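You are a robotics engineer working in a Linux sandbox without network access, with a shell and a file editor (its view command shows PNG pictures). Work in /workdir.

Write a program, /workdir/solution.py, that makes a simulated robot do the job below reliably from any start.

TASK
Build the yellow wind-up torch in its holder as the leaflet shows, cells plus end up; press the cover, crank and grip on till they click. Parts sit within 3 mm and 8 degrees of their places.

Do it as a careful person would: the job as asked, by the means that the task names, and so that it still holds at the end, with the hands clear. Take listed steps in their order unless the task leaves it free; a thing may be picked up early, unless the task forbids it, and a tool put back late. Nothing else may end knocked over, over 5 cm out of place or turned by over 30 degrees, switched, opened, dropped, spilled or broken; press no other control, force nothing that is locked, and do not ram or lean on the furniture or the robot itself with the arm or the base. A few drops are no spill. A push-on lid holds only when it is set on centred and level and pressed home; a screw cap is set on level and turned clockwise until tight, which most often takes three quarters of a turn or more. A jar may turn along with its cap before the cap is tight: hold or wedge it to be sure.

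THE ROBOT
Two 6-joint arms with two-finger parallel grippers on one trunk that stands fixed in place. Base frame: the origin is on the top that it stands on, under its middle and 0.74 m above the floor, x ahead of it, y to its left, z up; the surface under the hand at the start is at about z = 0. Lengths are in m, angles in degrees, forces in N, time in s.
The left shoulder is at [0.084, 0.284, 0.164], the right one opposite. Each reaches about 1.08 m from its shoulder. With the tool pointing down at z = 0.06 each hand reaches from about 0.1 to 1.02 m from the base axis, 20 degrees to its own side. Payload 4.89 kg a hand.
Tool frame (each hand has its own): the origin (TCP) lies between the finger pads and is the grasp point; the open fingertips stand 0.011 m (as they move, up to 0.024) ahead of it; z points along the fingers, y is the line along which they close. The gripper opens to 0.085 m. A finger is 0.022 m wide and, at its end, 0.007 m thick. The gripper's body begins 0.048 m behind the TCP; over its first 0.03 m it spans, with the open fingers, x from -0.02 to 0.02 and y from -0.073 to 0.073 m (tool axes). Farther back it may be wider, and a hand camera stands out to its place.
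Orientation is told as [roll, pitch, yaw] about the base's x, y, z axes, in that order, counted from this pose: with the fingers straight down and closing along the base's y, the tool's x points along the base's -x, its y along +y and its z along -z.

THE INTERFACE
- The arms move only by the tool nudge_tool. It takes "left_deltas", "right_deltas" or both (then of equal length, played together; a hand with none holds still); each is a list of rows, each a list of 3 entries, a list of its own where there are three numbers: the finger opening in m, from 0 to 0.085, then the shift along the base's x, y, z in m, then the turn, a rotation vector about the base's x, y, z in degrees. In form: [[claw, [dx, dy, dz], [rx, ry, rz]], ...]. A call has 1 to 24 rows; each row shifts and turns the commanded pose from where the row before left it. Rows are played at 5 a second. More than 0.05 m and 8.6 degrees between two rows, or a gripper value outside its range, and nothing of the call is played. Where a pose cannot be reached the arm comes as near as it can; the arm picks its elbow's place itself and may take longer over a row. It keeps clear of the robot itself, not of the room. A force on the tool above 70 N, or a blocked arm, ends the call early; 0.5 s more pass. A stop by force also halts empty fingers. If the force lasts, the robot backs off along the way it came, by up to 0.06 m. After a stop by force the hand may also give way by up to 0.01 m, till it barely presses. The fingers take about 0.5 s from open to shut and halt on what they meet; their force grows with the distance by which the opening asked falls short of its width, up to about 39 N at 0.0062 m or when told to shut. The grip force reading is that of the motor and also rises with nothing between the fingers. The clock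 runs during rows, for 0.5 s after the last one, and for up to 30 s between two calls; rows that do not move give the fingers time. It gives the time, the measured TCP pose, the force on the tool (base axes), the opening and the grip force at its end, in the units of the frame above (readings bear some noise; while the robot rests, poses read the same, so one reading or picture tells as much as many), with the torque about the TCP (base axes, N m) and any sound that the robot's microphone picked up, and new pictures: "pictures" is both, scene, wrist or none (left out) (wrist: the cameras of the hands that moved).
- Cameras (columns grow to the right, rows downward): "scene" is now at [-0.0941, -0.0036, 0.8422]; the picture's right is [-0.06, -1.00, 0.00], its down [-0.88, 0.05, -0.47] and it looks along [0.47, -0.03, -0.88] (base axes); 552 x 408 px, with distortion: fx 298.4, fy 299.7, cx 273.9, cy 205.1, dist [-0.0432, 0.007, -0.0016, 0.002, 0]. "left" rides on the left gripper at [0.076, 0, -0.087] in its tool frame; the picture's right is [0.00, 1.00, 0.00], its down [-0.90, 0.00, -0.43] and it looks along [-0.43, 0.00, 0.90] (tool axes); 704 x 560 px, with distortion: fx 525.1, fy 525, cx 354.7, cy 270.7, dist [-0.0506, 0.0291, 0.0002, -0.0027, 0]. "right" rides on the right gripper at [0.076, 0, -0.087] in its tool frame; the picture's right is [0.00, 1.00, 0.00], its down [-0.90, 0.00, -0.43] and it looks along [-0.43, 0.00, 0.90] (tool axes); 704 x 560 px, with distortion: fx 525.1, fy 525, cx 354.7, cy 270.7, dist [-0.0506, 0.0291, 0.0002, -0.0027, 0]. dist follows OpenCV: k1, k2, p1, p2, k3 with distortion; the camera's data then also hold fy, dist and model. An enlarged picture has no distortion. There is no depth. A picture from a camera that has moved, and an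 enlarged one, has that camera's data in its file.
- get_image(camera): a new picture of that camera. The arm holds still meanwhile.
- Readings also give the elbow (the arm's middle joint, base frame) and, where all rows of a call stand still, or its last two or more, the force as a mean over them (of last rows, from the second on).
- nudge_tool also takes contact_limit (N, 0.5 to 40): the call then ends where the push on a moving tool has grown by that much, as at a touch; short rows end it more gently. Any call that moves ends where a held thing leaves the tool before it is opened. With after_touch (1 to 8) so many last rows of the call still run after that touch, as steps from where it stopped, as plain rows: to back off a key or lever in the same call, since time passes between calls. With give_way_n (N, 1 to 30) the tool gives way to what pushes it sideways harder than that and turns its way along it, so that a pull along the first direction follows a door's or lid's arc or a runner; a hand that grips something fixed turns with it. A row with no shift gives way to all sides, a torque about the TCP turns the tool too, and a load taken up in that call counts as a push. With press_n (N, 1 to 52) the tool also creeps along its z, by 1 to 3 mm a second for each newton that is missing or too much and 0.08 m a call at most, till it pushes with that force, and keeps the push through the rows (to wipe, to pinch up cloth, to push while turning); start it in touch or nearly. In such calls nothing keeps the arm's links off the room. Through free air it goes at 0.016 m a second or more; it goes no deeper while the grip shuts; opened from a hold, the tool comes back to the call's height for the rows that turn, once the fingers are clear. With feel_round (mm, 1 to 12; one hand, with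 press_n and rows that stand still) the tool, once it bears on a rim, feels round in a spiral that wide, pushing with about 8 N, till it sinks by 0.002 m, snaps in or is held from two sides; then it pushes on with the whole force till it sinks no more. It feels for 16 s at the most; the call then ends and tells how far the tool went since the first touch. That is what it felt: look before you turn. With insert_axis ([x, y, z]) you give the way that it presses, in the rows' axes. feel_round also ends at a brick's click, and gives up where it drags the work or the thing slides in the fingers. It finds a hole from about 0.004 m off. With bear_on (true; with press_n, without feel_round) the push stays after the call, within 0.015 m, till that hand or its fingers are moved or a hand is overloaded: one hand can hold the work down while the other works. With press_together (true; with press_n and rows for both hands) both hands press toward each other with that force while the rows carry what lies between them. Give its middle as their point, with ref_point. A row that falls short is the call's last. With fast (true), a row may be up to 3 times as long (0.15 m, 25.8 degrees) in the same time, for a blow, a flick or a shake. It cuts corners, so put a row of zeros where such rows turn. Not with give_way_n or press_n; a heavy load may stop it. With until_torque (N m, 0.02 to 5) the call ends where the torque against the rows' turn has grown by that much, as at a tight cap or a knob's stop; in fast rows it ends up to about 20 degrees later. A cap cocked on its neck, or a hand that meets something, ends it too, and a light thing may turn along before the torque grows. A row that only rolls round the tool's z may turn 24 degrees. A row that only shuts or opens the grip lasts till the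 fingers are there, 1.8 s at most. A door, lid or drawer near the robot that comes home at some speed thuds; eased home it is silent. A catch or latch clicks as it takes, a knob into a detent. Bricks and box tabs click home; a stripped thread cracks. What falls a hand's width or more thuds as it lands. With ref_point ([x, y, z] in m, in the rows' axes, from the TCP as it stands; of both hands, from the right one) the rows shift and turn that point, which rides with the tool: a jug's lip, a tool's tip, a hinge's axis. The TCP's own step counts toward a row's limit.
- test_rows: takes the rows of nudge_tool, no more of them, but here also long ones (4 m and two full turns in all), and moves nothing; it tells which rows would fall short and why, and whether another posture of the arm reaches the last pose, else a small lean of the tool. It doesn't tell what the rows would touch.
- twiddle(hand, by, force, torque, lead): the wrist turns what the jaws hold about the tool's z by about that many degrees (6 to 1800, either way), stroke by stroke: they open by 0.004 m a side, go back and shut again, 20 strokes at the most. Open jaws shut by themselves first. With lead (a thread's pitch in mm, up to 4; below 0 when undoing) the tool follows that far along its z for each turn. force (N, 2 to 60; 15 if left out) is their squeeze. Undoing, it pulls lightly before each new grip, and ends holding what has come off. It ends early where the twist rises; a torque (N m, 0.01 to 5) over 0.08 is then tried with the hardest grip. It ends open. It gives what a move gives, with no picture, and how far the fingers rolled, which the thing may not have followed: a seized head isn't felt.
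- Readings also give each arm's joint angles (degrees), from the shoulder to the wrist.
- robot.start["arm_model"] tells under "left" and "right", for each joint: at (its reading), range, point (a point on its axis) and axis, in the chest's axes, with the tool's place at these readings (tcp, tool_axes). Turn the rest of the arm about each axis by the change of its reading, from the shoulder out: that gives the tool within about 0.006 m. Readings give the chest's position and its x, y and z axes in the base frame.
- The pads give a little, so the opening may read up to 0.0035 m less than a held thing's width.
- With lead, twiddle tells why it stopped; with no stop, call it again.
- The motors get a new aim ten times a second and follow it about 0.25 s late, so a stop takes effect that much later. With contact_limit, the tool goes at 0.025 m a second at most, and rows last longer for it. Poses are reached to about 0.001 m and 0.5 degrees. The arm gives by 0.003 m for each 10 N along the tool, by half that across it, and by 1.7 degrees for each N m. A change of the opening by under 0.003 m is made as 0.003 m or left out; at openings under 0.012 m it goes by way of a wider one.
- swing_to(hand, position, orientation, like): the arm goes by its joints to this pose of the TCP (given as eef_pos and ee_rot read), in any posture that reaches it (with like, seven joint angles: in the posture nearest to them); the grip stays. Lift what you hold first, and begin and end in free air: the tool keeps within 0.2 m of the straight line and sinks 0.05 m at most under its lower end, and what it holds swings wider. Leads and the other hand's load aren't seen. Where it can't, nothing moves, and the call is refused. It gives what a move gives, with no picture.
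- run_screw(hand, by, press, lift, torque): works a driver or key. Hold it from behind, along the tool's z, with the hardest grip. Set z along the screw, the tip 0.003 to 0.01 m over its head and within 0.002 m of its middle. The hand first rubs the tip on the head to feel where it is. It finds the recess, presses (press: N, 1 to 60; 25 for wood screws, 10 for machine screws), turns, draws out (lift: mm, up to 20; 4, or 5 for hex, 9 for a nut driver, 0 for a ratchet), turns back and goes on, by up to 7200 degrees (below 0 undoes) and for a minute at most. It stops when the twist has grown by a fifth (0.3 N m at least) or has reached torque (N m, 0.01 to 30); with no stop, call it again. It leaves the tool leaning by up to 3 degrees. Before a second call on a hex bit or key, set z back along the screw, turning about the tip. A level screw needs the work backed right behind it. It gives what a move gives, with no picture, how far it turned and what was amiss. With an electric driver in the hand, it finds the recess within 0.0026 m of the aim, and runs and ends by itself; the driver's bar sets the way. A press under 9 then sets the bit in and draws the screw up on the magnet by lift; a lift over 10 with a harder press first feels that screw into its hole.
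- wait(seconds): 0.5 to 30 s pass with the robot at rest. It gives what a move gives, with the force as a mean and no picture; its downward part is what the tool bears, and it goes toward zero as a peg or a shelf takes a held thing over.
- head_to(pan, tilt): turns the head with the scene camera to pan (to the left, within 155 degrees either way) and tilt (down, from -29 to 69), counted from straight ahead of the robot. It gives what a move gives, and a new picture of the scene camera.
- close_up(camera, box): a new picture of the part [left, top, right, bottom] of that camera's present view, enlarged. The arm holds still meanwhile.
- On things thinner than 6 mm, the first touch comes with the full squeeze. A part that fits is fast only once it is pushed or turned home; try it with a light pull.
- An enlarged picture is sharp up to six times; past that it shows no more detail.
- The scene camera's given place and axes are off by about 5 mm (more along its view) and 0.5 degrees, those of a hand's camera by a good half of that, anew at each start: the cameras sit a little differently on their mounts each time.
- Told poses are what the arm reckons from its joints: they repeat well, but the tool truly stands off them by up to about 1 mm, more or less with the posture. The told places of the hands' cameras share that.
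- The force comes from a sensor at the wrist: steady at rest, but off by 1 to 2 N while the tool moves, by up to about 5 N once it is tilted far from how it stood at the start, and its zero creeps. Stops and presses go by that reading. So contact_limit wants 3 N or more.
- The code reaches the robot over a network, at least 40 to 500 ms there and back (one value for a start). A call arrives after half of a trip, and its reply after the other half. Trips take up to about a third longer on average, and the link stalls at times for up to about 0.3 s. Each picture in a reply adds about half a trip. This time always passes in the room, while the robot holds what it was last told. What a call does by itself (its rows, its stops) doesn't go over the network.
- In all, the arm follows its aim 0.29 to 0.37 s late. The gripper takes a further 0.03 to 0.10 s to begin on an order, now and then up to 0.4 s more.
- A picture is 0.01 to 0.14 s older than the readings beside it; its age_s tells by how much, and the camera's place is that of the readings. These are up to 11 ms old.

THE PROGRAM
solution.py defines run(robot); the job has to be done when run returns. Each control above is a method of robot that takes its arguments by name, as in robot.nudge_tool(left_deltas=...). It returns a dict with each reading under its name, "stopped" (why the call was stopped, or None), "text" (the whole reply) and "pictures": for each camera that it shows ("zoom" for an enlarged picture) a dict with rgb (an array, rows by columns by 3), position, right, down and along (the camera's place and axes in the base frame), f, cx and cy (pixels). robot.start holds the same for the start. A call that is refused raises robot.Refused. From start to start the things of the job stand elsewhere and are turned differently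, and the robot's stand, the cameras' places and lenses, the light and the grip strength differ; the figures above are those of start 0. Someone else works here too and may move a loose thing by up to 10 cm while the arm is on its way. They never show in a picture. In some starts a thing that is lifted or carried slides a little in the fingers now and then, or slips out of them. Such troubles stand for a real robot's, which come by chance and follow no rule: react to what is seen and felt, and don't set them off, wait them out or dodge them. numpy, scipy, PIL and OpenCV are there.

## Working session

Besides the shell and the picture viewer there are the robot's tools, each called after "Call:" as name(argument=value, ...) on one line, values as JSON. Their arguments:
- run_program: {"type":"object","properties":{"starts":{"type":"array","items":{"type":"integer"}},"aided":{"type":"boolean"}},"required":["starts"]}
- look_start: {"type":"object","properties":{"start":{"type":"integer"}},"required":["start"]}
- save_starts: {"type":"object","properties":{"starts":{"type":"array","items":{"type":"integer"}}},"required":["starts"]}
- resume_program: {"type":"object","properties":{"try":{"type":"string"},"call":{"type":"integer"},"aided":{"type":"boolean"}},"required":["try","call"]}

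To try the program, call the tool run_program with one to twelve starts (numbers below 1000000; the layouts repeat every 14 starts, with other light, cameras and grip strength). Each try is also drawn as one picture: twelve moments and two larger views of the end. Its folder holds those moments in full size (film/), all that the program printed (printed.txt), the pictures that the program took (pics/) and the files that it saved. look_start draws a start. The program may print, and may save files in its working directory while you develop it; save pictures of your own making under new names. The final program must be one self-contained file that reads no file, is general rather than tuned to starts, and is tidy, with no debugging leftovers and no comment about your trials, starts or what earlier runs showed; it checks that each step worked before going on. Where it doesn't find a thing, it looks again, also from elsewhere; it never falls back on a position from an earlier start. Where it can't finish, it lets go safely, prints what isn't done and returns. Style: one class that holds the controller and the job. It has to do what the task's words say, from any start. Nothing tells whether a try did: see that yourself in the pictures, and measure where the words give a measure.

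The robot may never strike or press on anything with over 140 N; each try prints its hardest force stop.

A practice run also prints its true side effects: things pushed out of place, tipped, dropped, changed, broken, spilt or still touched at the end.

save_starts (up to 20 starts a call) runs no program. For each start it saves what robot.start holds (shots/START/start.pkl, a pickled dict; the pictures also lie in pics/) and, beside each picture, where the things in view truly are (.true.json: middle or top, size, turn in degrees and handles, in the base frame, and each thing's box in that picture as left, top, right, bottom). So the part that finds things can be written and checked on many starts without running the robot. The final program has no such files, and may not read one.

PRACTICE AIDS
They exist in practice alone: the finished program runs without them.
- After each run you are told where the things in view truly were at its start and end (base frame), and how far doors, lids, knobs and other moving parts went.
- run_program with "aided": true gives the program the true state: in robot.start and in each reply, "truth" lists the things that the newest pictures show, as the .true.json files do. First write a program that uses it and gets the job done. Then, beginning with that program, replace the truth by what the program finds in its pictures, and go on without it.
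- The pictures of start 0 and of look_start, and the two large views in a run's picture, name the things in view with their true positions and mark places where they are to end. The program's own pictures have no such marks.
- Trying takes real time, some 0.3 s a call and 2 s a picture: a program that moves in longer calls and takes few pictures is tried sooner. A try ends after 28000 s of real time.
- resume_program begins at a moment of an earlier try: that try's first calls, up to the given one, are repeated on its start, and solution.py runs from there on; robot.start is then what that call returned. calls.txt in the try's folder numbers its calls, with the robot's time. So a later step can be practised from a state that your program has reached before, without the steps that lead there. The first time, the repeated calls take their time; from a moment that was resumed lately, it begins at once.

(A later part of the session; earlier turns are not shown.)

```bash
cd /workdir; cat src/10_head.py src/20_arm.py src/30_shapes.py
```

```text
"""Builds the wind-up torch in its holder, step by step as the leaflet shows.

Poses are 4 x 4 matrices in the base frame. A hand's frame has its origin at the TCP, z up along
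the fingers and y along their closing line. One arm works while the other is parked out of the way.
"""
import itertools
from types import SimpleNamespace

import cv2
import numpy as np
from scipy import ndimage
from scipy.optimize import least_squares
from scipy.spatial.transform import Rotation

DEBUG = False
MM = 0.001
UP = np.array([0.0, 0.0, 1.0])
HANDS = ("left", "right")


def frame(position=(0, 0, 0), yaw=0.0, pitch=0.0, roll=0.0):
    pose = np.eye(4)
    pose[:3, :3] = Rotation.from_euler("xyz", [roll, pitch, yaw], degrees=True).as_matrix()
    pose[:3, 3] = position
    return pose


def moved(pose, shift):
    result = pose.copy()
    result[:3, 3] += shift
    return result


def apply(pose, points):
    return np.asarray(points) @ pose[:3, :3].T + pose[:3, 3]


def inverse(pose):
    return np.linalg.inv(pose)


def yaw_of(pose):
    return np.degrees(np.arctan2(pose[1, 0], pose[0, 0]))


def tilt_of(pose):
    return np.degrees(np.arccos(np.clip(pose[2, 2], -1, 1)))


def wrapped(angle, period=360.0):
    return (angle + period / 2) % period - period / 2


def unit(vectors):
    return vectors / (np.linalg.norm(vectors, axis=-1, keepdims=True) + 1e-12)


def difference(pose, goal):
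    """The shift and the rotation vector (degrees) that take pose to goal."""
    turn = Rotation.from_matrix(goal[:3, :3] @ pose[:3, :3].T).as_rotvec(degrees=True)
    return goal[:3, 3] - pose[:3, 3], turn


# The arms. The right one is described; the left one is its mirror image. A "state" of an arm is
# (x, y, z of the TCP, pitch of the last link, fifth joint, sixth joint): it fixes the posture too.

MIRROR = {"left": np.array([1.0, -1.0, 1.0]), "right": np.ones(3)}
ARM_BASE = np.array([0.06, -0.42, 0.164])
UPPER_ARM, FOREARM, WRIST_OFFSET, WRIST_LINK, HAND_LENGTH = 0.425, 0.392, 0.134, 0.1, 0.242
JOINT_LIMITS = np.array([[-165, -90, 6, -64.5, -165, -172], [165, 108, 161, 270, 165, 172]])
PARKED = np.array([85.0, 0.0, 12.0, 12.0, 90.0, 0.0])
FULL_OPENING = 0.085
SHIFT_GRID, TURN_GRID = MM, 0.5
STILL = (np.zeros(3), np.zeros(3))

# Joint waypoints from the parked pose down to the middle of the table: wrist outward, wrist flipped.
WAY_OUT = {False: np.array([[42, 0, 58, 35, 90, 0], [52, 0, 128, 128, 90, 0]], float),
           True: np.array([[42, 0, 58, 35, 90, 0], [35, 0, 85, -62, -90, 0], [40, 0, 102, -62, -90, 0],
                           [41, 11, 114, -55, -90, 0]], float)}


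def on_grid(values, grid):
    """The motors' aims come in whole steps; a step is taken only where it clearly helps."""
    return grid * np.sign(values) * np.floor(np.abs(values) / grid + 0.42)


def tip_depth(opening):
    """How far the fingertips stand beyond the TCP at an opening."""
    return np.sqrt(0.0572 ** 2 - (opening / 2 - 0.0052) ** 2) - 0.0330


def arm_links(hand, joints):
    """Capsules (from, to, radius) of the arm and the hand's poses, for rows of joint angles."""
    j = np.radians(np.atleast_2d(joints)).T[:, :, None]
    out = np.hstack([np.cos(j[0]), np.sin(j[0]), 0 * j[0]])
    side = np.cross(UP, out)

    def along(angle):
        return np.sin(angle) * out + np.cos(angle) * UP

    base = ARM_BASE + 0 * out
    elbow = base + UPPER_ARM * along(j[1])
    wrist = elbow + FOREARM * along(j[1] + j[2])
    pitch = j[1] + j[2] - j[3]
    link = along(pitch + np.pi / 2)
    knuckle = wrist + WRIST_OFFSET * side
    flange = knuckle + WRIST_LINK * link
    z = np.sin(j[4]) * along(pitch) - np.cos(j[4]) * side
    x = np.cos(j[5]) * link - np.sin(j[5]) * np.cross(z, link)
    mirror = MIRROR[hand]
    poses = np.tile(np.eye(4), (len(out), 1, 1))
    poses[:, :3, :3] = np.stack([x, np.cross(z, x), z], axis=2) * np.outer(mirror, mirror)
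    poses[:, :3, 3] = (flange - HAND_LENGTH * z) * mirror
    capsules = [(base, base + 0.145 * side, 0.066), (base + 0.138 * side, elbow + 0.138 * side, 0.052),
                (elbow + 0.005 * side, elbow + 0.16 * side, 0.062), (elbow, wrist, 0.046),
                (wrist - 0.015 * side, knuckle, 0.044), (knuckle - 0.02 * link, flange, 0.044),
                (flange + 0.02 * z, flange - 0.14 * z, 0.042)]
    return [(a * mirror, b * mirror, r) for a, b, r in capsules], poses


def state_from_joints(hand, joints):
    position = arm_links(hand, joints)[1][0, :3, 3]
    return np.array([*position, joints[1] + joints[2] - joints[3], joints[4], joints[5]])


def joints_from_states(hand, states):
    """Rows of joint angles; NaN where a state is out of reach."""
    states = np.atleast_2d(states)
    x, y, z = (states[:, :3] * MIRROR[hand] - ARM_BASE).T
    pitch, fifth = np.radians(states[:, 3:5]).T
    lateral = WRIST_OFFSET + HAND_LENGTH * np.cos(fifth)
    with np.errstate(invalid="ignore"):
        out = np.sqrt(x * x + y * y - lateral ** 2)
        first = np.arctan2(y, x) - np.arctan2(lateral, out)
        out = out + HAND_LENGTH * np.sin(fifth) * np.sin(pitch) - WRIST_LINK * np.cos(pitch)
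        up = z + HAND_LENGTH * np.sin(fifth) * np.cos(pitch) + WRIST_LINK * np.sin(pitch)
        bend = np.arccos((out ** 2 + up ** 2 - UPPER_ARM ** 2 - FOREARM ** 2) / (2 * UPPER_ARM * FOREARM))
    lean = np.arctan2(out, up) - np.arctan2(FOREARM * np.sin(bend), UPPER_ARM + FOREARM * np.cos(bend))
    joints = np.column_stack([np.degrees([first, lean, bend, lean + bend - pitch]).T, states[:, 4:]])
    joints[~((joints >= JOINT_LIMITS[0]) & (joints <= JOINT_LIMITS[1])).all(axis=1)] = np.nan
    return joints


def state_from_pose(hand, pose, flipped):
    """The state that reaches a pose with the wrist outward or, if flipped, folded inward."""
    mirror = MIRROR[hand]
    x, _, z = (pose[:3, :3] * np.outer(mirror, mirror)).T
    flange = pose[:3, 3] * mirror + HAND_LENGTH * z - ARM_BASE
    first = np.arctan2(flange[1], flange[0]) - np.arcsin(min(1, WRIST_OFFSET / np.hypot(*flange[:2])))
    out = np.array([np.cos(first), np.sin(first), 0])
    side = np.cross(UP, out)
    fifth = np.arccos(-z @ side) * (-1 if flipped else 1)
    upright = (z + np.cos(fifth) * side) / np.sin(fifth)
    link = np.cross(side, upright)
    pitch = wrapped(np.degrees(np.arctan2(upright @ out, upright[2])) - 90) + 90
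    sixth = -np.arctan2(x @ np.cross(z, link), x @ link)
    return np.array([*pose[:3, 3], pitch, np.degrees(fifth), np.degrees(sixth)])


def hand_spheres(opening):
    """Rows of x, y, z, radius in the hand's frame that cover the fingers, knuckles and camera."""
    tip, half = -tip_depth(opening), opening / 2
    spheres = [(-0.082, 0, 0.103, 0.03), (-0.05, 0, 0.125, 0.025), (0.036, 0, 0.1, 0.026)]
    coupler = np.linspace((half + 0.026, tip + 0.049), (0.058 + 0.04 * opening, 0.063 + 0.26 * opening), 4)
    for side in (-1, 1):
        spheres += [(x, side * (half + 0.0036), tip + z, 0.0042)
                    for x in (-0.0075, 0, 0.0075) for z in (0.0036, 0.013, 0.023)]
        spheres += [(0, side * (half + 0.009), tip + 0.013, 0.007), (0, side * (half + 0.012), tip + 0.027, 0.009),
                    (0, side * 0.021, 0.073, 0.023)]
        spheres += [(x, side * y, z, 0.009) for x in (-0.007, 0.007) for y, z in [(half + 0.007, tip + 0.042), *coupler]]
    return np.array(spheres)


def capsule_spheres(capsules, count=7):
    share = np.linspace(0, 1, count)[None, :, None]
    centres = np.concatenate([a[:, None] + share * (b - a)[:, None] for a, b, _ in capsules], axis=1)
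    return centres, np.repeat([r for _, _, r in capsules], count)


def slab(pose, size, rounding=0.0, margin=0.0):
    """An obstacle: a box about a pose whose four upright edges are rounded."""
    return np.array([*inverse(pose)[:3].ravel(), *(np.array(size) / 2), rounding, margin])


def rod(start, end, radius, margin=0.0):
    start, end = np.array(start, float), np.array(end, float)
    pose = frame((start + end) / 2)
    pose[:3, :3] = Rotation.align_vectors([end - start], [UP])[0].as_matrix()
    return slab(pose, (2 * radius, 2 * radius, np.linalg.norm(end - start)), radius, margin)


def slab_distances(slabs, points):
    """Signed distances, less the margins, of points (..., 3) from each slab: (..., slabs)."""
    slabs = np.asarray(slabs)
    into = slabs[:, :12].reshape(-1, 4)
    local = np.abs(points @ into[:, :3].T + into[:, 3]).reshape(*points.shape[:-1], len(slabs), 3)
    x, y, z = np.moveaxis(local - slabs[:, 12:15], -1, 0)
    x, y = x + slabs[:, 15], y + slabs[:, 15]
    flat = np.hypot(np.maximum(x, 0), np.maximum(y, 0)) + np.minimum(np.maximum(x, y), 0) - slabs[:, 15]
    return np.hypot(np.maximum(flat, 0), np.maximum(z, 0)) + np.minimum(np.maximum(flat, z), 0) - slabs[:, 16]


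def fixed_obstacles():
    """The mast and the arms' feet, and the bounds of the bay, which is taken as walled all round."""
    obstacles = [rod((0, 0, 0), (0, 0, 0.058), 0.05, 0.006), rod((0, 0, 0), (0, 0, 0.09), 0.04, 0.006),
                 slab(frame((-0.018, 0, 0.096)), (0.174, 0.053, 0.021), 0.004, 0.004),
                 slab(frame((-0.075, 0, 0.11)), (0.066, 0.066, 0.04), 0.03, 0.008),
                 rod((0, 0, 0.1), (-0.14, 0, 0.84), 0.018, 0.01),
                 slab(frame((-0.13, 0, 0.87)), (0.16, 0.13, 0.12), 0, 0.01),
                 slab(frame((0.735, 0, 0)), (0.2, 4, 4), 0, 0.015), slab(frame((-0.45, 0, 0)), (0.2, 4, 4), 0, 0.02)]
    for side in (-1, 1):
        obstacles += [slab(frame((0, side * 0.655, 0)), (4, 0.2, 4), 0, 0.012),
                      slab(frame((0.55, side * 0.42, 0)), (0.22, 0.3, 0.28), 0, 0.01)]
    return obstacles




# Shapes, given in mm. Each is a mesh: its edges (two ends and the two faces' normals) and triangles.

def circle(radius, count=36):
    angles = np.linspace(0, 2 * np.pi, count, endpoint=False)
    return radius * np.column_stack([np.cos(angles), np.sin(angles)])


def rectangle(length, width):
    return np.array([(1, 1), (-1, 1), (-1, -1), (1, -1)]) * (length / 2, width / 2)


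def torch_outline(inset=0.0):
    corners = []
    for quarter, corner in enumerate(rectangle(145, 56)):
        radius = 6.0 if corner[0] > 0 else 14.0
        arc = np.roll(circle(max(radius - inset, 0.5), 24), -6 * quarter, axis=0)[:7]
        corners.append(corner - np.sign(corner) * max(radius, inset + 0.5) + arc)
    return np.vstack(corners)


def loft(levels, at=(0, 0)):
    """The skin over a series of (outline, height), running up the outside and on inward."""
    rings = MM * np.array([np.column_stack([outline + at, np.full(len(outline), z)]) for outline, z in levels])
    ahead = np.roll(rings, -1, axis=1)
    normals = unit(unit(np.cross(ahead[1:] - rings[:-1], rings[1:] - ahead[:-1]) * 1e6))
    below = np.concatenate([0 * normals[:1] - UP, normals])
    above = np.concatenate([normals, 0 * normals[:1] - UP])
    edges = np.concatenate([np.stack([rings, ahead, below, above], axis=2),
                            np.stack([rings[:-1], rings[1:], np.roll(normals, 1, axis=1), normals], axis=2)])
    triangles = np.concatenate([np.stack([rings[:-1], ahead[:-1], ahead[1:]], axis=2),
                                np.stack([rings[:-1], ahead[1:], rings[1:]], axis=2)])
    return SimpleNamespace(edges=edges.reshape(-1, 4, 3), triangles=triangles.reshape(-1, 3, 3))


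def prism(outline, low, high, at=(0, 0)):
    return loft([(outline, low), (outline, high), (0 * outline + outline.mean(axis=0), high)], at)


def lathe(profile, at=(0, 0), count=36):
    return loft([(circle(radius, count), z) for radius, z in profile], at)


def block(levels, at=(0, 0)):
    """A closed loft over rectangles, given as (length, width, height)."""
    levels = [*levels, (0, 0, levels[-1][2])]
    return loft([(rectangle(length, width), z) for length, width, z in levels], at)


def joined(*shapes):
    return SimpleNamespace(edges=np.concatenate([shape.edges for shape in shapes]),
                           triangles=np.concatenate([shape.triangles for shape in shapes]))


def placed(shape, pose):
    edges = shape.edges @ pose[:3, :3].T
    edges[:, :2] += pose[:3, 3]
    return SimpleNamespace(edges=edges, triangles=apply(pose, shape.triangles))


def cogs(teeth, low, high, smooth=False):
    """A toothed wheel or, if smooth, the disc that it looks like from afar."""
    if smooth:
        return prism(circle(0.3 * teeth + 0.2), low, high)
    angles = 2 * np.pi / teeth * (np.arange(teeth)[:, None] + (-0.34, -0.14, 0.14, 0.34)).ravel()
    radii = 0.3 * teeth + np.tile((-0.55, 0.65, 0.65, -0.55), teeth)
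    return prism(radii[:, None] * np.column_stack([np.cos(angles), np.sin(angles)]), low, high)


def without_edges(shape):
    return SimpleNamespace(edges=shape.edges[:0], triangles=shape.triangles)


def cloud_of(shape):
    """Points about 2 mm apart on a shape's creases, and more sparsely on its faces."""
    start, end, first, second = np.moveaxis(shape.edges, 1, 0)
    counts = np.ceil(np.linalg.norm(end - start, axis=1) / (2 * MM) * ((first * second).sum(axis=1) < 0.87))
    points = [np.linspace(a, b, int(count) + 1) for a, b, count in zip(start, end, counts) if count]
    a, b, c = np.moveaxis(shape.triangles, 1, 0)
    areas = np.linalg.norm(np.cross(b - a, c - a), axis=1) / 2
    random = np.random.default_rng(0)
    faces = shape.triangles[random.choice(len(areas), int(areas.sum() / 12e-6), p=areas / areas.sum())]
    points = np.vstack([*points, np.einsum("ni,nij->nj", random.dirichlet([1, 1, 1], len(faces)), faces)])
    return points[np.unique(np.rint(points / MM), axis=0, return_index=True)[1]]


# A finger's pad, carrier and knuckle: half width, inner and outer face from the pad's face, height over
# the tip, and how the outer face slopes from there.
FINGER = np.array([(11, 0, 7.2, 0, 0), (7.5, 6, 10.2, 3.5, 470), (15, 0, 33, 33, 0)]) * MM


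def finger_distances(points, narrowest, widest):
    """Signed distances of points in the hand's frame from the fingers, between two openings."""
    x, y, z = np.abs(points[:, :1]), np.abs(points[:, 1:2]), points[:, 2:] + tip_depth(narrowest)
    half_width, inner, outer, rise, slope = FINGER.T
    beyond = y - widest / 2 - outer - slope * np.maximum(z - rise, 0)
    gaps = np.stack([x - half_width, np.maximum(narrowest / 2 + inner - y, beyond), rise - z])
    return (np.linalg.norm(np.maximum(gaps, 0), axis=0) + np.minimum(gaps.max(axis=0), 0)).min(axis=1)


def pads_shape(opening):
    half, tip = opening / MM / 2, -tip_depth(opening) / MM
    return joined(*(prism(rectangle(22, outer - inner), tip + 3.5, tip + 37.5, (-0.5, side * (half + (inner + outer) / 2)))
                    for side in (-1, 1) for inner, outer in ((0, 1.5), (1.5, 6.5))))


def finger_triangles(opening):
    half, tip = opening / MM / 2, -tip_depth(opening) / MM
    return np.concatenate([
        prism(rectangle(2 * half_width, outer - inner + 4 * (slope > 0)), tip + rise, 70,
              (0, side * (half + (inner + outer) / 2 + 2 * (slope > 0)))).triangles
        for half_width, inner, outer, rise, slope in FINGER / MM for side in (-1, 1)])
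```

```bash
cd /workdir; cat src/35_parts.py src/40_vision.py
```

```text
# The things of the job. Each one's frame has its origin on its underside and x toward the lens end.

PINS = {"white gear": (-42.0, 6.4, 14), "blue gear": (-24.4, -5.3, 18), "red gear": (-3.4, 4.1, 22)}
CELL_ROWS = (16.4, -16.4, 0)

# Tints: brightness, redness and blueness beside the table's, and how much each of them varies.
GREY, PALE = ((-0.1, 0.05, -0.03), (0.45, 0.07, 0.07)), ((0.3, 0.07, -0.05), (0.3, 0.08, 0.08))
WHITE, BLACK = ((0.42, 0.08, -0.05), (0.2, 0.07, 0.07)), ((-0.75, 0.05, -0.03), (0.3, 0.12, 0.12))
RED, YELLOW = ((-0.3, 0.78, -0.1), (0.45, 0.25, 0.15)), ((0, 0.26, -1), (0.45, 0.15, 0.3))
BLUE, TEAL = ((-0.1, -0.26, 0.4), (0.4, 0.12, 0.15)), ((-0.17, -0.22, 0.06), (0.3, 0.08, 0.08))


def holder_shape():
    lugs = [block([(16, 8.7, 8), (16, 8.7, 13.3), (13.3, 5.8, 16.2)], (x, y))
            for x in (55.85, -48.1) for y in (32.7, -32.7)]
    lugs += [block([(8.8, 20.1, 8), (8.8, 20.1, 13.3), (5.8, 17.2, 16.2)], (x, 0)) for x in (79.6, -74.8)]
    return joined(block([(200, 96, 0), (200, 96, 6.5), (198.6, 94.8, 8)]), *lugs,
                  prism(np.array([(39.8, -39), (20.2, -32), (20.2, -46)]), 8, 8.2))


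def case_shape():
    def rib(x, y, length, width, top, lead=1.4):
        narrowed = [max(size - 1.2 * lead / 1.4, 0.4) for size in (length, width)]
        return block([(length, width, 3), (length, width, top - lead), (*narrowed, top)], (x, y))

    shapes = [loft([(torch_outline(), 0), (torch_outline(), 11), (torch_outline(3), 11), (torch_outline(3), 3)]),
              lathe([(14.4, 3), (14.4, 8), (13.2, 8), (12.4, 6.5), (12.4, 3)], (-54.5, -8)),
              rib(34.3, 0, 1.7, 28, 9), rib(45, 0, 2.3, 28, 9), rib(62.3, 0, 1.5, 28, 9), rib(-68, 8.5, 2.8, 8, 17, 2.8)]
    shapes += [lathe([(3.8, 3), (3.8, z), (1.5, z), (1.5, z + 8), (0.6, z + 9.6), (0, z + 9.6)], (x, y), 18)
               for x, y, z in PINS.values()]
    for y in CELL_ROWS:
        shapes += [lathe([(8.65, 3), (8.65, 9), (7.42, 9), (7.42, 3)], (24.5, y), 24),
                   prism(circle(4, 18), 3, 3.1, (24.5, y))]
    for side in (-1, 1):
        shapes += [rib(39.5, side * 18.55, 8, 2.3, 9), rib(54, side * 19.55, 13, 2.3, 9),
                   rib(66.4, side * 20.7, 5.9, 2.5, 16, 2.4), rib(-10.5, side * 23.4, 8, 2.8, 17, 2.8),
                   rib(39.5, side * 23.4, 8, 2.8, 17, 2.8)]
    return joined(*shapes)


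def gear_shape(teeth, smooth=False):
    pinion = prism(circle(5.2), 3, 12)
    return joined(cogs(teeth, 0, 3, smooth), pinion if smooth else without_edges(pinion), prism(circle(1.72), 11.9, 12.01))


def red_gear_shape(teeth, smooth=False):
    return joined(cogs(teeth, 0, 3, smooth), lathe([(6, 3), (6, 11), (4, 11), (4, 23.6), (2.85, 25.5), (0, 25.5)]))


def dynamo_shape(teeth, smooth=False):
    return joined(lathe([(11.4, 0), (12.1, 0.8), (12.1, 9.3), (11.5, 10), (0, 10)]), cogs(teeth, 10, 20, smooth))


def rest_shape():
    ribs = [block([(3.2, 25, 4), (3.2, 25, 7.5), (1.8, 24, 9)], (x, 0)) for x in (-25.4, -14.6, 14.6, 25.4)]
    return joined(prism(rectangle(68, 52), 0, 4), without_edges(joined(*ribs)))


def board_shape():
    return joined(prism(rectangle(8, 34), 0, 7), prism(rectangle(1.6, 33), 7, 20), prism(rectangle(8, 10), 16, 22),
                  lathe([(1.6, 22), (1.6, 26.8), (0.8, 28), (0, 28)], count=18))


def reflector_shape():
    return joined(prism(rectangle(14.8, 36), 0, 26), prism(np.array([(5.3, 0), (-4.7, 7.1), (-4.7, -7.1)]), 26, 26.1))


def cover_shape():
    return joined(loft([(torch_outline(), 0), (torch_outline(), 24), (torch_outline(1), 27), (0 * torch_outline(), 27)], (-0.3, 0)),
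                  prism(circle(5.2), 26.9, 27.05, (-3.15, 4.1)), prism(circle(6.15), 26.9, 27.05, (39.75, 0)))


def crank_shape():
    end = np.roll(circle(6, 24), 8, axis=0)[:17] + (30, 0)
    return joined(lathe([(8, 0), (8, 10.35), (7, 11.4), (0, 11.4)]), prism(np.vstack([(4, -5.5), end, (4, 5.5)]), 0, 7),
                  lathe([(2.5, 7), (2.5, 14), (1.35, 15.2), (0, 15.2)], (30, 0), 18))


def kind(shape, tint=GREY, period=0, host="case", seat=(0, 0, 0), entry=0, holds=(), push=12, clicks=False, teeth=0):
    """period: the turn that looks the same (0 if round). seat: its place on its host. entry: how far above
    that place it first meets its guides. holds: x, fingertip height, width, and the hand's yaw (None for any).
    push: the force that takes it home. With teeth, shape is a function of their number."""
    shape, rough = (shape(teeth), shape(teeth, True)) if teeth else (shape, shape)
    cloud = cloud_of(rough)
    return SimpleNamespace(shape=shape, rough=rough, tint=np.array(tint), cloud=cloud, low=cloud.min(axis=0), high=cloud.max(axis=0),
                           period=period, teeth=teeth, host=host, seat=frame(MM * np.array(seat)), entry=entry * MM,
                           push=push, clicks=clicks,
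                           holds=[SimpleNamespace(x=x * MM, height=height * MM, width=width * MM, yaw=yaw)
                                  for x, height, width, yaw in holds])


CELL = joined(lathe([(6.4, 0), (7.15, 0.75), (7.15, 14.9), (6.45, 15.6), (2, 15.6), (2, 17.1), (0, 17.1)]),
              lathe([(7.16, 10.8), (7.16, 10.81)]))
CELLS = [f"cell {number}" for number in (1, 2, 3)]
KINDS = {
    "holder": kind(holder_shape(), TEAL, 360, None),
    "rest": kind(rest_shape(), PALE, 180, None),
    "case": kind(case_shape(), GREY, 360, "holder", (2.45, 0, 8), 8.4, [(x, 2.5, 56, 0) for x in (0, 18, -18, -27, 34)]),
    **{name: kind(CELL, PALE, seat=(24.5, y, 3), entry=6, holds=[(0, 7.5, 14, None), (0, 9.3, 14, None)], push=30)
       for name, y in zip(CELLS, CELL_ROWS)},
    "dynamo": kind(dynamo_shape, PALE, seat=(-54.5, -8, 3), entry=5, holds=[(0, 11.8, 8, None)], push=25, teeth=13),
    "white gear": kind(gear_shape, WHITE, seat=PINS["white gear"], entry=9.6, holds=[(0, 5, 10, None)], teeth=50),
    "blue gear": kind(gear_shape, BLUE, seat=PINS["blue gear"], entry=9.6, holds=[(0, 5, 10, None)], teeth=53),
    "red gear": kind(red_gear_shape, RED, seat=PINS["red gear"], entry=9.6, holds=[(0, 4.7, 12, None)], teeth=60),
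    "board": kind(board_shape(), BLACK, 180, seat=(39.5, 0, 3), entry=6, holds=[(0, 17.9, 8, 90)]),
    "button": kind(lathe([(5, 0), (5, 15.5), (3.2, 17.5), (0, 17.5)]), RED, host="board", seat=(0, 0, 22), entry=6,
                   holds=[(0, 5, 10, None)]),
    "lens": kind(joined(prism(rectangle(5.6, 38), 0, 26.4), prism(rectangle(5.65, 38.05), 26.4, 28)), PALE, 180,
                 seat=(66.3, 0, 3), entry=13, holds=[(0, 16, 5.6, 90), (0, 17, 38, 0)]),
    "reflector": kind(reflector_shape(), GREY, 360, seat=(53.9, 0, 3), entry=6, holds=[(-3, 16, 36, 0)]),
    "cover": kind(cover_shape(), YELLOW, 360, seat=(0, 0, 11), entry=12,
                  holds=[(x, 8, 56, 0) for x in (0, 20, -20, 40, -45)], push=48, clicks=True),
    "crank": kind(crank_shape(), BLACK, 360, "cover", (*PINS["red gear"][:2], 28), 8, [(0, 2.5, 16, 0)], 48, True),
    "grip": kind(lathe([(7, 0), (7, 14), (5.5, 15.5), (0, 15.5)]), YELLOW, host="crank", seat=(30, 0, 7), entry=8.2,
                 holds=[(0, 4, 14, None)], push=48, clicks=True),
}
SLOTS = [frame((0.02, 0, 0.004)), frame((-0.02, 0, 0.004))]
LOOKING_ORDER = ["cover", "case", "rest", "board", "lens", "red gear", "blue gear", "white gear", "crank", "reflector",
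                 "dynamo", "grip", "button", *CELLS]
STEPS = [name for name, entry in KINDS.items() if entry.host]
HOVER, TAKING_PLAY, LEAVING_PLAY = 0.05, 0.012, 0.004


# What stands in the scene camera's way, and the lower part of the leaflet, which leans back along its x.
ROBOT_SHAPE = joined(lathe([(50, 0), (50, 55), (0, 55)]), prism(rectangle(174, 53), 86, 106, (-18, 0)),
                     loft([(circle(19), 100), (circle(19) + (-113, 0), 700)]),
                     *(lathe([(76, 0), (76, 30), (62, 60), (62, 240), (0, 240)], (60, y)) for y in (-420, 420)))
LEAFLET_LEAN = 33
LEAFLET = placed(prism(rectangle(2, 420), 0, 315, (1, 0)), frame(pitch=LEAFLET_LEAN))


# Fitting shapes to pictures by their edges. A spread tells how freely a pose may move in its own axes
# (mm, then degrees).

LEVEL, FREE = (2, 2, 0.05, 0.02, 0.02, 2), (3, 3, 3, 5, 5, 3)


def make_view(rgb, camera, focal, centre):
    """A picture without distortion, with its camera's pose and its colour gradients."""
    image = cv2.GaussianBlur(np.sqrt(rgb.astype(np.float32) + 4), (0, 0), 0.9)
    image *= 10 / np.median(image)
    slopes = [cv2.Sobel(image, cv2.CV_32F, dx, 1 - dx, scale=1 / 8) for dx in (1, 0)]
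    return SimpleNamespace(rgb=rgb, camera=camera, focal=focal, centre=np.array(centre), slopes=slopes, hidden=[],
                           faint=max(0.03, 2.5 * float(np.median(np.linalg.norm(slopes[0], axis=2)))))


def reduced(view, factor):
    rgb = cv2.resize(view.rgb, None, fx=1 / factor, fy=1 / factor, interpolation=cv2.INTER_AREA)
    result = make_view(rgb, view.camera, view.focal / factor, (view.centre + 0.5) / factor - 0.5)
    result.hidden = view.hidden
    return result


def project(view, points):
    local = apply(inverse(view.camera), points)
    return local[..., :2] / np.maximum(local[..., 2:], MM) * view.focal + view.centre


def back_project(view, pixel, height):
    ray = view.camera[:3, :3] @ np.append((pixel - view.centre) / view.focal, 1)
    return view.camera[:3, 3] + ray * (height - view.camera[2, 3]) / ray[2]


def pixel_size(view, point):
    return np.linalg.norm(point - view.camera[:3, 3]) / view.focal


def in_picture(view, pixels):
    return ((pixels > 3) & (pixels < np.array(view.rgb.shape[1::-1]) - 4)).all(axis=-1)


def sample(image, pixels):
    pixels = np.asarray(pixels, np.float32)
    return cv2.remap(image, pixels[..., 0], pixels[..., 1], cv2.INTER_LINEAR, borderMode=cv2.BORDER_CONSTANT)


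def unhidden(eye, points, triangles):
    corners, rays = triangles - eye, points - eye
    corners = corners[np.abs(np.linalg.det(corners)) > 1e-13]
    u, v, w = np.linalg.inv(corners).transpose(2, 0, 1) @ rays.T
    return ~((np.minimum(np.minimum(u, v), w) >= 0) & (u + v + w > 1 + 0.3 * MM / np.linalg.norm(rays, axis=1))).any(0)


def edge_marks(view, shape, pose, count=500):
    """Points, in the shape's frame, along the creases and outlines that the view should show."""
    eye = apply(inverse(pose), view.camera[:3, 3])
    start, end, first, second = np.moveaxis(shape.edges, 1, 0)
    facing = [((eye - start) * normal).sum(axis=1) > 0 for normal in (first, second)]
    outline = facing[0] != facing[1]
    index = np.flatnonzero(outline | (facing[0] & ((first * second).sum(axis=1) < 0.87)))
    ends = project(view, apply(pose, shape.edges[index, :2]))
    lengths = np.linalg.norm(ends[:, 1] - ends[:, 0], axis=1)
    near = (ends.max(axis=1) > 0).all(axis=1) & (ends.min(axis=1) < view.rgb.shape[1::-1]).all(axis=1)
    sums = np.cumsum(np.append(0, lengths * near))
    spots = np.arange(0.5, sums[-1], max(sums[-1] / count, 1.5))
    which = np.searchsorted(sums, spots) - 1
    index, share = index[which], (spots - sums[which]) / lengths[which]
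    points = start[index] + share[:, None] * (end - start)[index]
    tangents = unit(ends[which, 1] - ends[which, 0])
    triangles = np.concatenate([shape.triangles, *(apply(inverse(pose), other) for other in view.hidden)])
    seen = in_picture(view, project(view, apply(pose, points))) & unhidden(eye, points, triangles)
    return SimpleNamespace(points=points[seen], normals=tangents[seen, ::-1] * (1, -1), index=index[seen],
                           share=share[seen], weights=np.where(outline[index[seen]], 1.0, 0.6))


def edge_strength(slopes, normals):
    """How strongly the picture changes along the normals, and not across them."""
    x, y = normals[..., :1], normals[..., 1:]
    return np.maximum(np.linalg.norm(slopes[0] * x + slopes[1] * y, axis=-1)
                      - np.linalg.norm(slopes[1] * x - slopes[0] * y, axis=-1), 0)


def edge_offsets(view, marks, pose, reach):
    """For each mark the way in pixels to the likeliest edge, its weight, and the pixels per metre of shift."""
    points = apply(pose, marks.points)
    pixels = project(view, points)
    steps = np.arange(-reach - 1, reach + 2)
    spots = pixels[:, None] + steps[:, None] * marks.normals[:, None]
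    strength = edge_strength([sample(slope, spots) for slope in view.slopes], marks.normals[:, None])
    before, middle, after = strength[:, :-2], strength[:, 1:-1], strength[:, 2:]
    clarity = middle ** 2 / (middle ** 2 + (2 * view.faint) ** 2) * ((middle > before) & (middle >= after))
    best = np.arange(len(points)), (clarity * np.exp(-(steps[1:-1] / reach) ** 2)).argmax(axis=1)
    bend = np.minimum(before[best] - 2 * middle[best] + after[best], -1e-9)
    offsets = steps[1:-1][best[1]] + np.clip(0.5 * (before[best] - after[best]) / bend, -0.5, 0.5)
    depth = (points - view.camera[:3, 3]) @ view.camera[:3, 2]
    gain = np.column_stack([marks.normals * view.focal, -((pixels - view.centre) * marks.normals).sum(axis=1)])
    weights = marks.weights * clarity[best] / (1 + (offsets / (0.4 * reach)) ** 2) ** 2
    return SimpleNamespace(points=points, offsets=offsets, weights=weights, clarity=clarity[best],
                           gain=gain @ view.camera[:3, :3].T / depth[:, None])


def twisted(pose, twist):
    """A pose after a small shift and turn (radians) in its own axes."""
    change = frame(twist[:3])
    change[:3, :3] = Rotation.from_rotvec(twist[3:]).as_matrix()
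    return pose @ change


def twist_gain(found, pose):
    axes = pose[:3, :3]
    return np.hstack([found.gain @ axes, np.cross(found.points - pose[:3, 3], found.gain) @ axes])


def support(views, shape, pose):
    """The share of a shape's visible edges that the views bear out."""
    hits = total = 1e-9
    for view in views:
        marks = edge_marks(view, shape, pose)
        if len(marks.points):
            found = edge_offsets(view, marks, pose, 3)
            hits += marks.weights @ (found.clarity * np.exp(-(found.offsets / 1.5) ** 2))
            total += marks.weights.sum()
    return hits / max(total, 20)


def refine(views, shape, pose, spread, reaches=(6, 4, 3, 2, 2)):
    """Draws a pose onto the views' edges."""
    scale = np.array(spread, float) * np.repeat([MM, np.pi / 180], 3)
    total = np.zeros(6)
    for round_, reach in enumerate(np.repeat(reaches, 2)):
        if round_ % 4 == 0:
            marks = [edge_marks(view, shape, pose) for view in views]
        matrix, vector = 40 * np.eye(6), -40 * total
        for view, mark in zip(views, marks):
            if len(mark.points):
                found = edge_offsets(view, mark, pose, reach)
                gain = twist_gain(found, pose) * scale
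                matrix += gain.T @ (gain * found.weights[:, None])
                vector += gain.T @ (found.offsets * found.weights)
        step = np.linalg.solve(matrix, vector)
        total += step
        pose = twisted(pose, step * scale)
    return pose


def edge_maps(view, directions=12):
    if not hasattr(view, "maps"):
        maps = []
        for normal in circle(1, 2 * directions)[:directions].astype(np.float32):
            strength = edge_strength(view.slopes, normal)
            clarity = strength ** 2 / (strength ** 2 + (2 * view.faint) ** 2)
            maps.append(clarity * strength / (cv2.dilate(strength, np.ones((3, 3))) + 1e-6))
        view.maps = np.array(maps)
    return view.maps


def search(view, shape, poses, reach):
    """The best of some poses after shifting each one level by up to reach (m), and its score."""
    size = pixel_size(view, poses[0][:3, 3])
    if reach / size > 45:
        return search(reduced(view, 2), shape, poses, reach)
    span = int(np.ceil(reach / size))
    maps = np.pad(edge_maps(view), ((0, 0), (span, span), (span, span)), constant_values=0.1)
    best = poses[0], 0.0
    for pose in poses:
        marks = edge_marks(view, shape, pose, 300)
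        if len(marks.points) < 20:
            continue
        points = apply(pose, marks.points)
        bins = np.rint(np.arctan2(marks.normals[:, 1], marks.normals[:, 0]) / np.pi * len(maps)).astype(int) % len(maps)
        scores = sum(weight * maps[k, v:v + 2 * span + 1, u:u + 2 * span + 1]
                     for (u, v), k, weight in zip(np.rint(project(view, points)).astype(int), bins, marks.weights))
        scores = cv2.GaussianBlur(scores, (0, 0), 0.7) / marks.weights.sum()
        if scores.max() > best[1]:
            shift = np.array(np.unravel_index(scores.argmax(), scores.shape))[::-1] - span
            middle = points.mean(axis=0)
            best = moved(pose, back_project(view, project(view, middle) + shift, middle[2]) - middle), scores.max()
    return best


def coarsened(view, pose, size):
    """The view with pixels that span about size (mm) at a pose."""
    factor = size * MM / pixel_size(view, pose[:3, 3])
    return reduced(view, factor) if factor > 1.2 else view


def turned(pose, yaws):
    return [pose @ frame(yaw=yaw) for yaw in yaws]


def corners_of(entry, margin=0.0):
    extra = np.array([margin, margin, 0])
    return np.array(list(itertools.product(*zip(entry.low - extra, entry.high + extra))))


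def turns_of(entry, limit, spacing=1.5 * MM):
    """Yaws within a limit, so close together that the thing's ends move by about the spacing."""
    if not entry.period:
        return [0.0]
    step = np.degrees(spacing / np.abs(corners_of(entry)[:, :2]).max())
    return step * np.arange(-round(limit / step), round(limit / step) + 1)


def settle(view, entry, pose, spread):
    """From a pose that is right to a millimetre or so to the exact one, and how well that fits."""
    medium = coarsened(view, pose, 0.22)
    toothed = entry.teeth and pixel_size(view, pose[:3, 3]) < 0.3 * MM
    shape, phases = (entry.shape, np.arange(-3, 3) * 60 / entry.teeth) if toothed else (entry.rough, [0])
    spread = np.array(spread) * (1, 1, 1, 1, 1, bool(entry.period or toothed))
    pose = search(medium, shape, turned(pose, phases), 1.5 * MM)[0]
    pose = refine([medium], shape, pose, spread, (3,) if toothed else (5, 4, 3))
    pose = search(view, shape, [pose], 0.5 * MM)[0]
    pose = refine([view], shape, pose, spread, (4, 3, 2, 2))
    return pose, support([medium], shape, pose)


def match(view, entry, pose, reach, turn, spread=LEVEL):
    """Finds a thing within reach (m) and turn (degrees) of a pose; gives its pose and how well that fits."""
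    pose = search(coarsened(view, pose, 0.5), entry.rough, turned(pose, turns_of(entry, turn)), reach)[0]
    return settle(view, entry, pose, spread)


def fit_mount(mount, pads, sightings):
    """The camera's mount and the holder's level pose that best suit what the camera saw: the pose of the
    finger pads in its own frame, and pairs of the hand's pose and the holder's pose in its own frame."""
    first = sightings[0][0] @ mount @ sightings[0][1]

    def poses(values):
        return (twisted(mount, values[:6] * np.repeat([3 * MM, 0.007], 3)),
                frame((*(first[:2, 3] + values[6:8] * MM), 0), yaw_of(first) + values[8]))

    def misfit(values):
        trial, holder = poses(values)
        errors = [values[:6], np.hstack(difference(trial @ pads, np.eye(4))) / (0.3 * MM, 0.1 * MM, 0.7 * MM, 1, 1, 0.3)]
        errors += [np.hstack(difference(hand @ trial @ seen, holder)) / np.repeat([0.3 * MM, 0.4], 3)
                   for hand, seen in sightings]
        return np.concatenate(errors)

    return poses(least_squares(misfit, np.zeros(9), loss="soft_l1", f_scale=2).x)


def camera_of(picture):
    camera = frame(picture["position"])
    camera[:3, :3] = Rotation.from_matrix(np.transpose([picture[k] for k in ("right", "down", "along")])).as_matrix()
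    return camera


def enlarge(robot, name, lens, camera, points):
    """An enlarged view that holds some points, as far as the camera sees them."""
    size = np.array(lens["rgb"].shape[1::-1])
    pixels = project(SimpleNamespace(camera=camera, focal=lens["f"], centre=np.array([lens["cx"], lens["cy"]])), points)
    low, high = np.clip(pixels.min(axis=0), 0, size), np.clip(pixels.max(axis=0), 0, size)
    half = size / 2 * np.clip(((high - low + 8) / size).max(), 1 / (6 if name == "scene" else 3.5), 1)
    middle = np.clip((low + high) / 2, half, size - half)
    picture = robot.close_up(camera=name, box=[int(v) for v in (*(middle - half), *(middle + half))])["pictures"]["zoom"]
    return make_view(picture["rgb"], camera, picture["f"], (picture["cx"], picture["cy"]))
```

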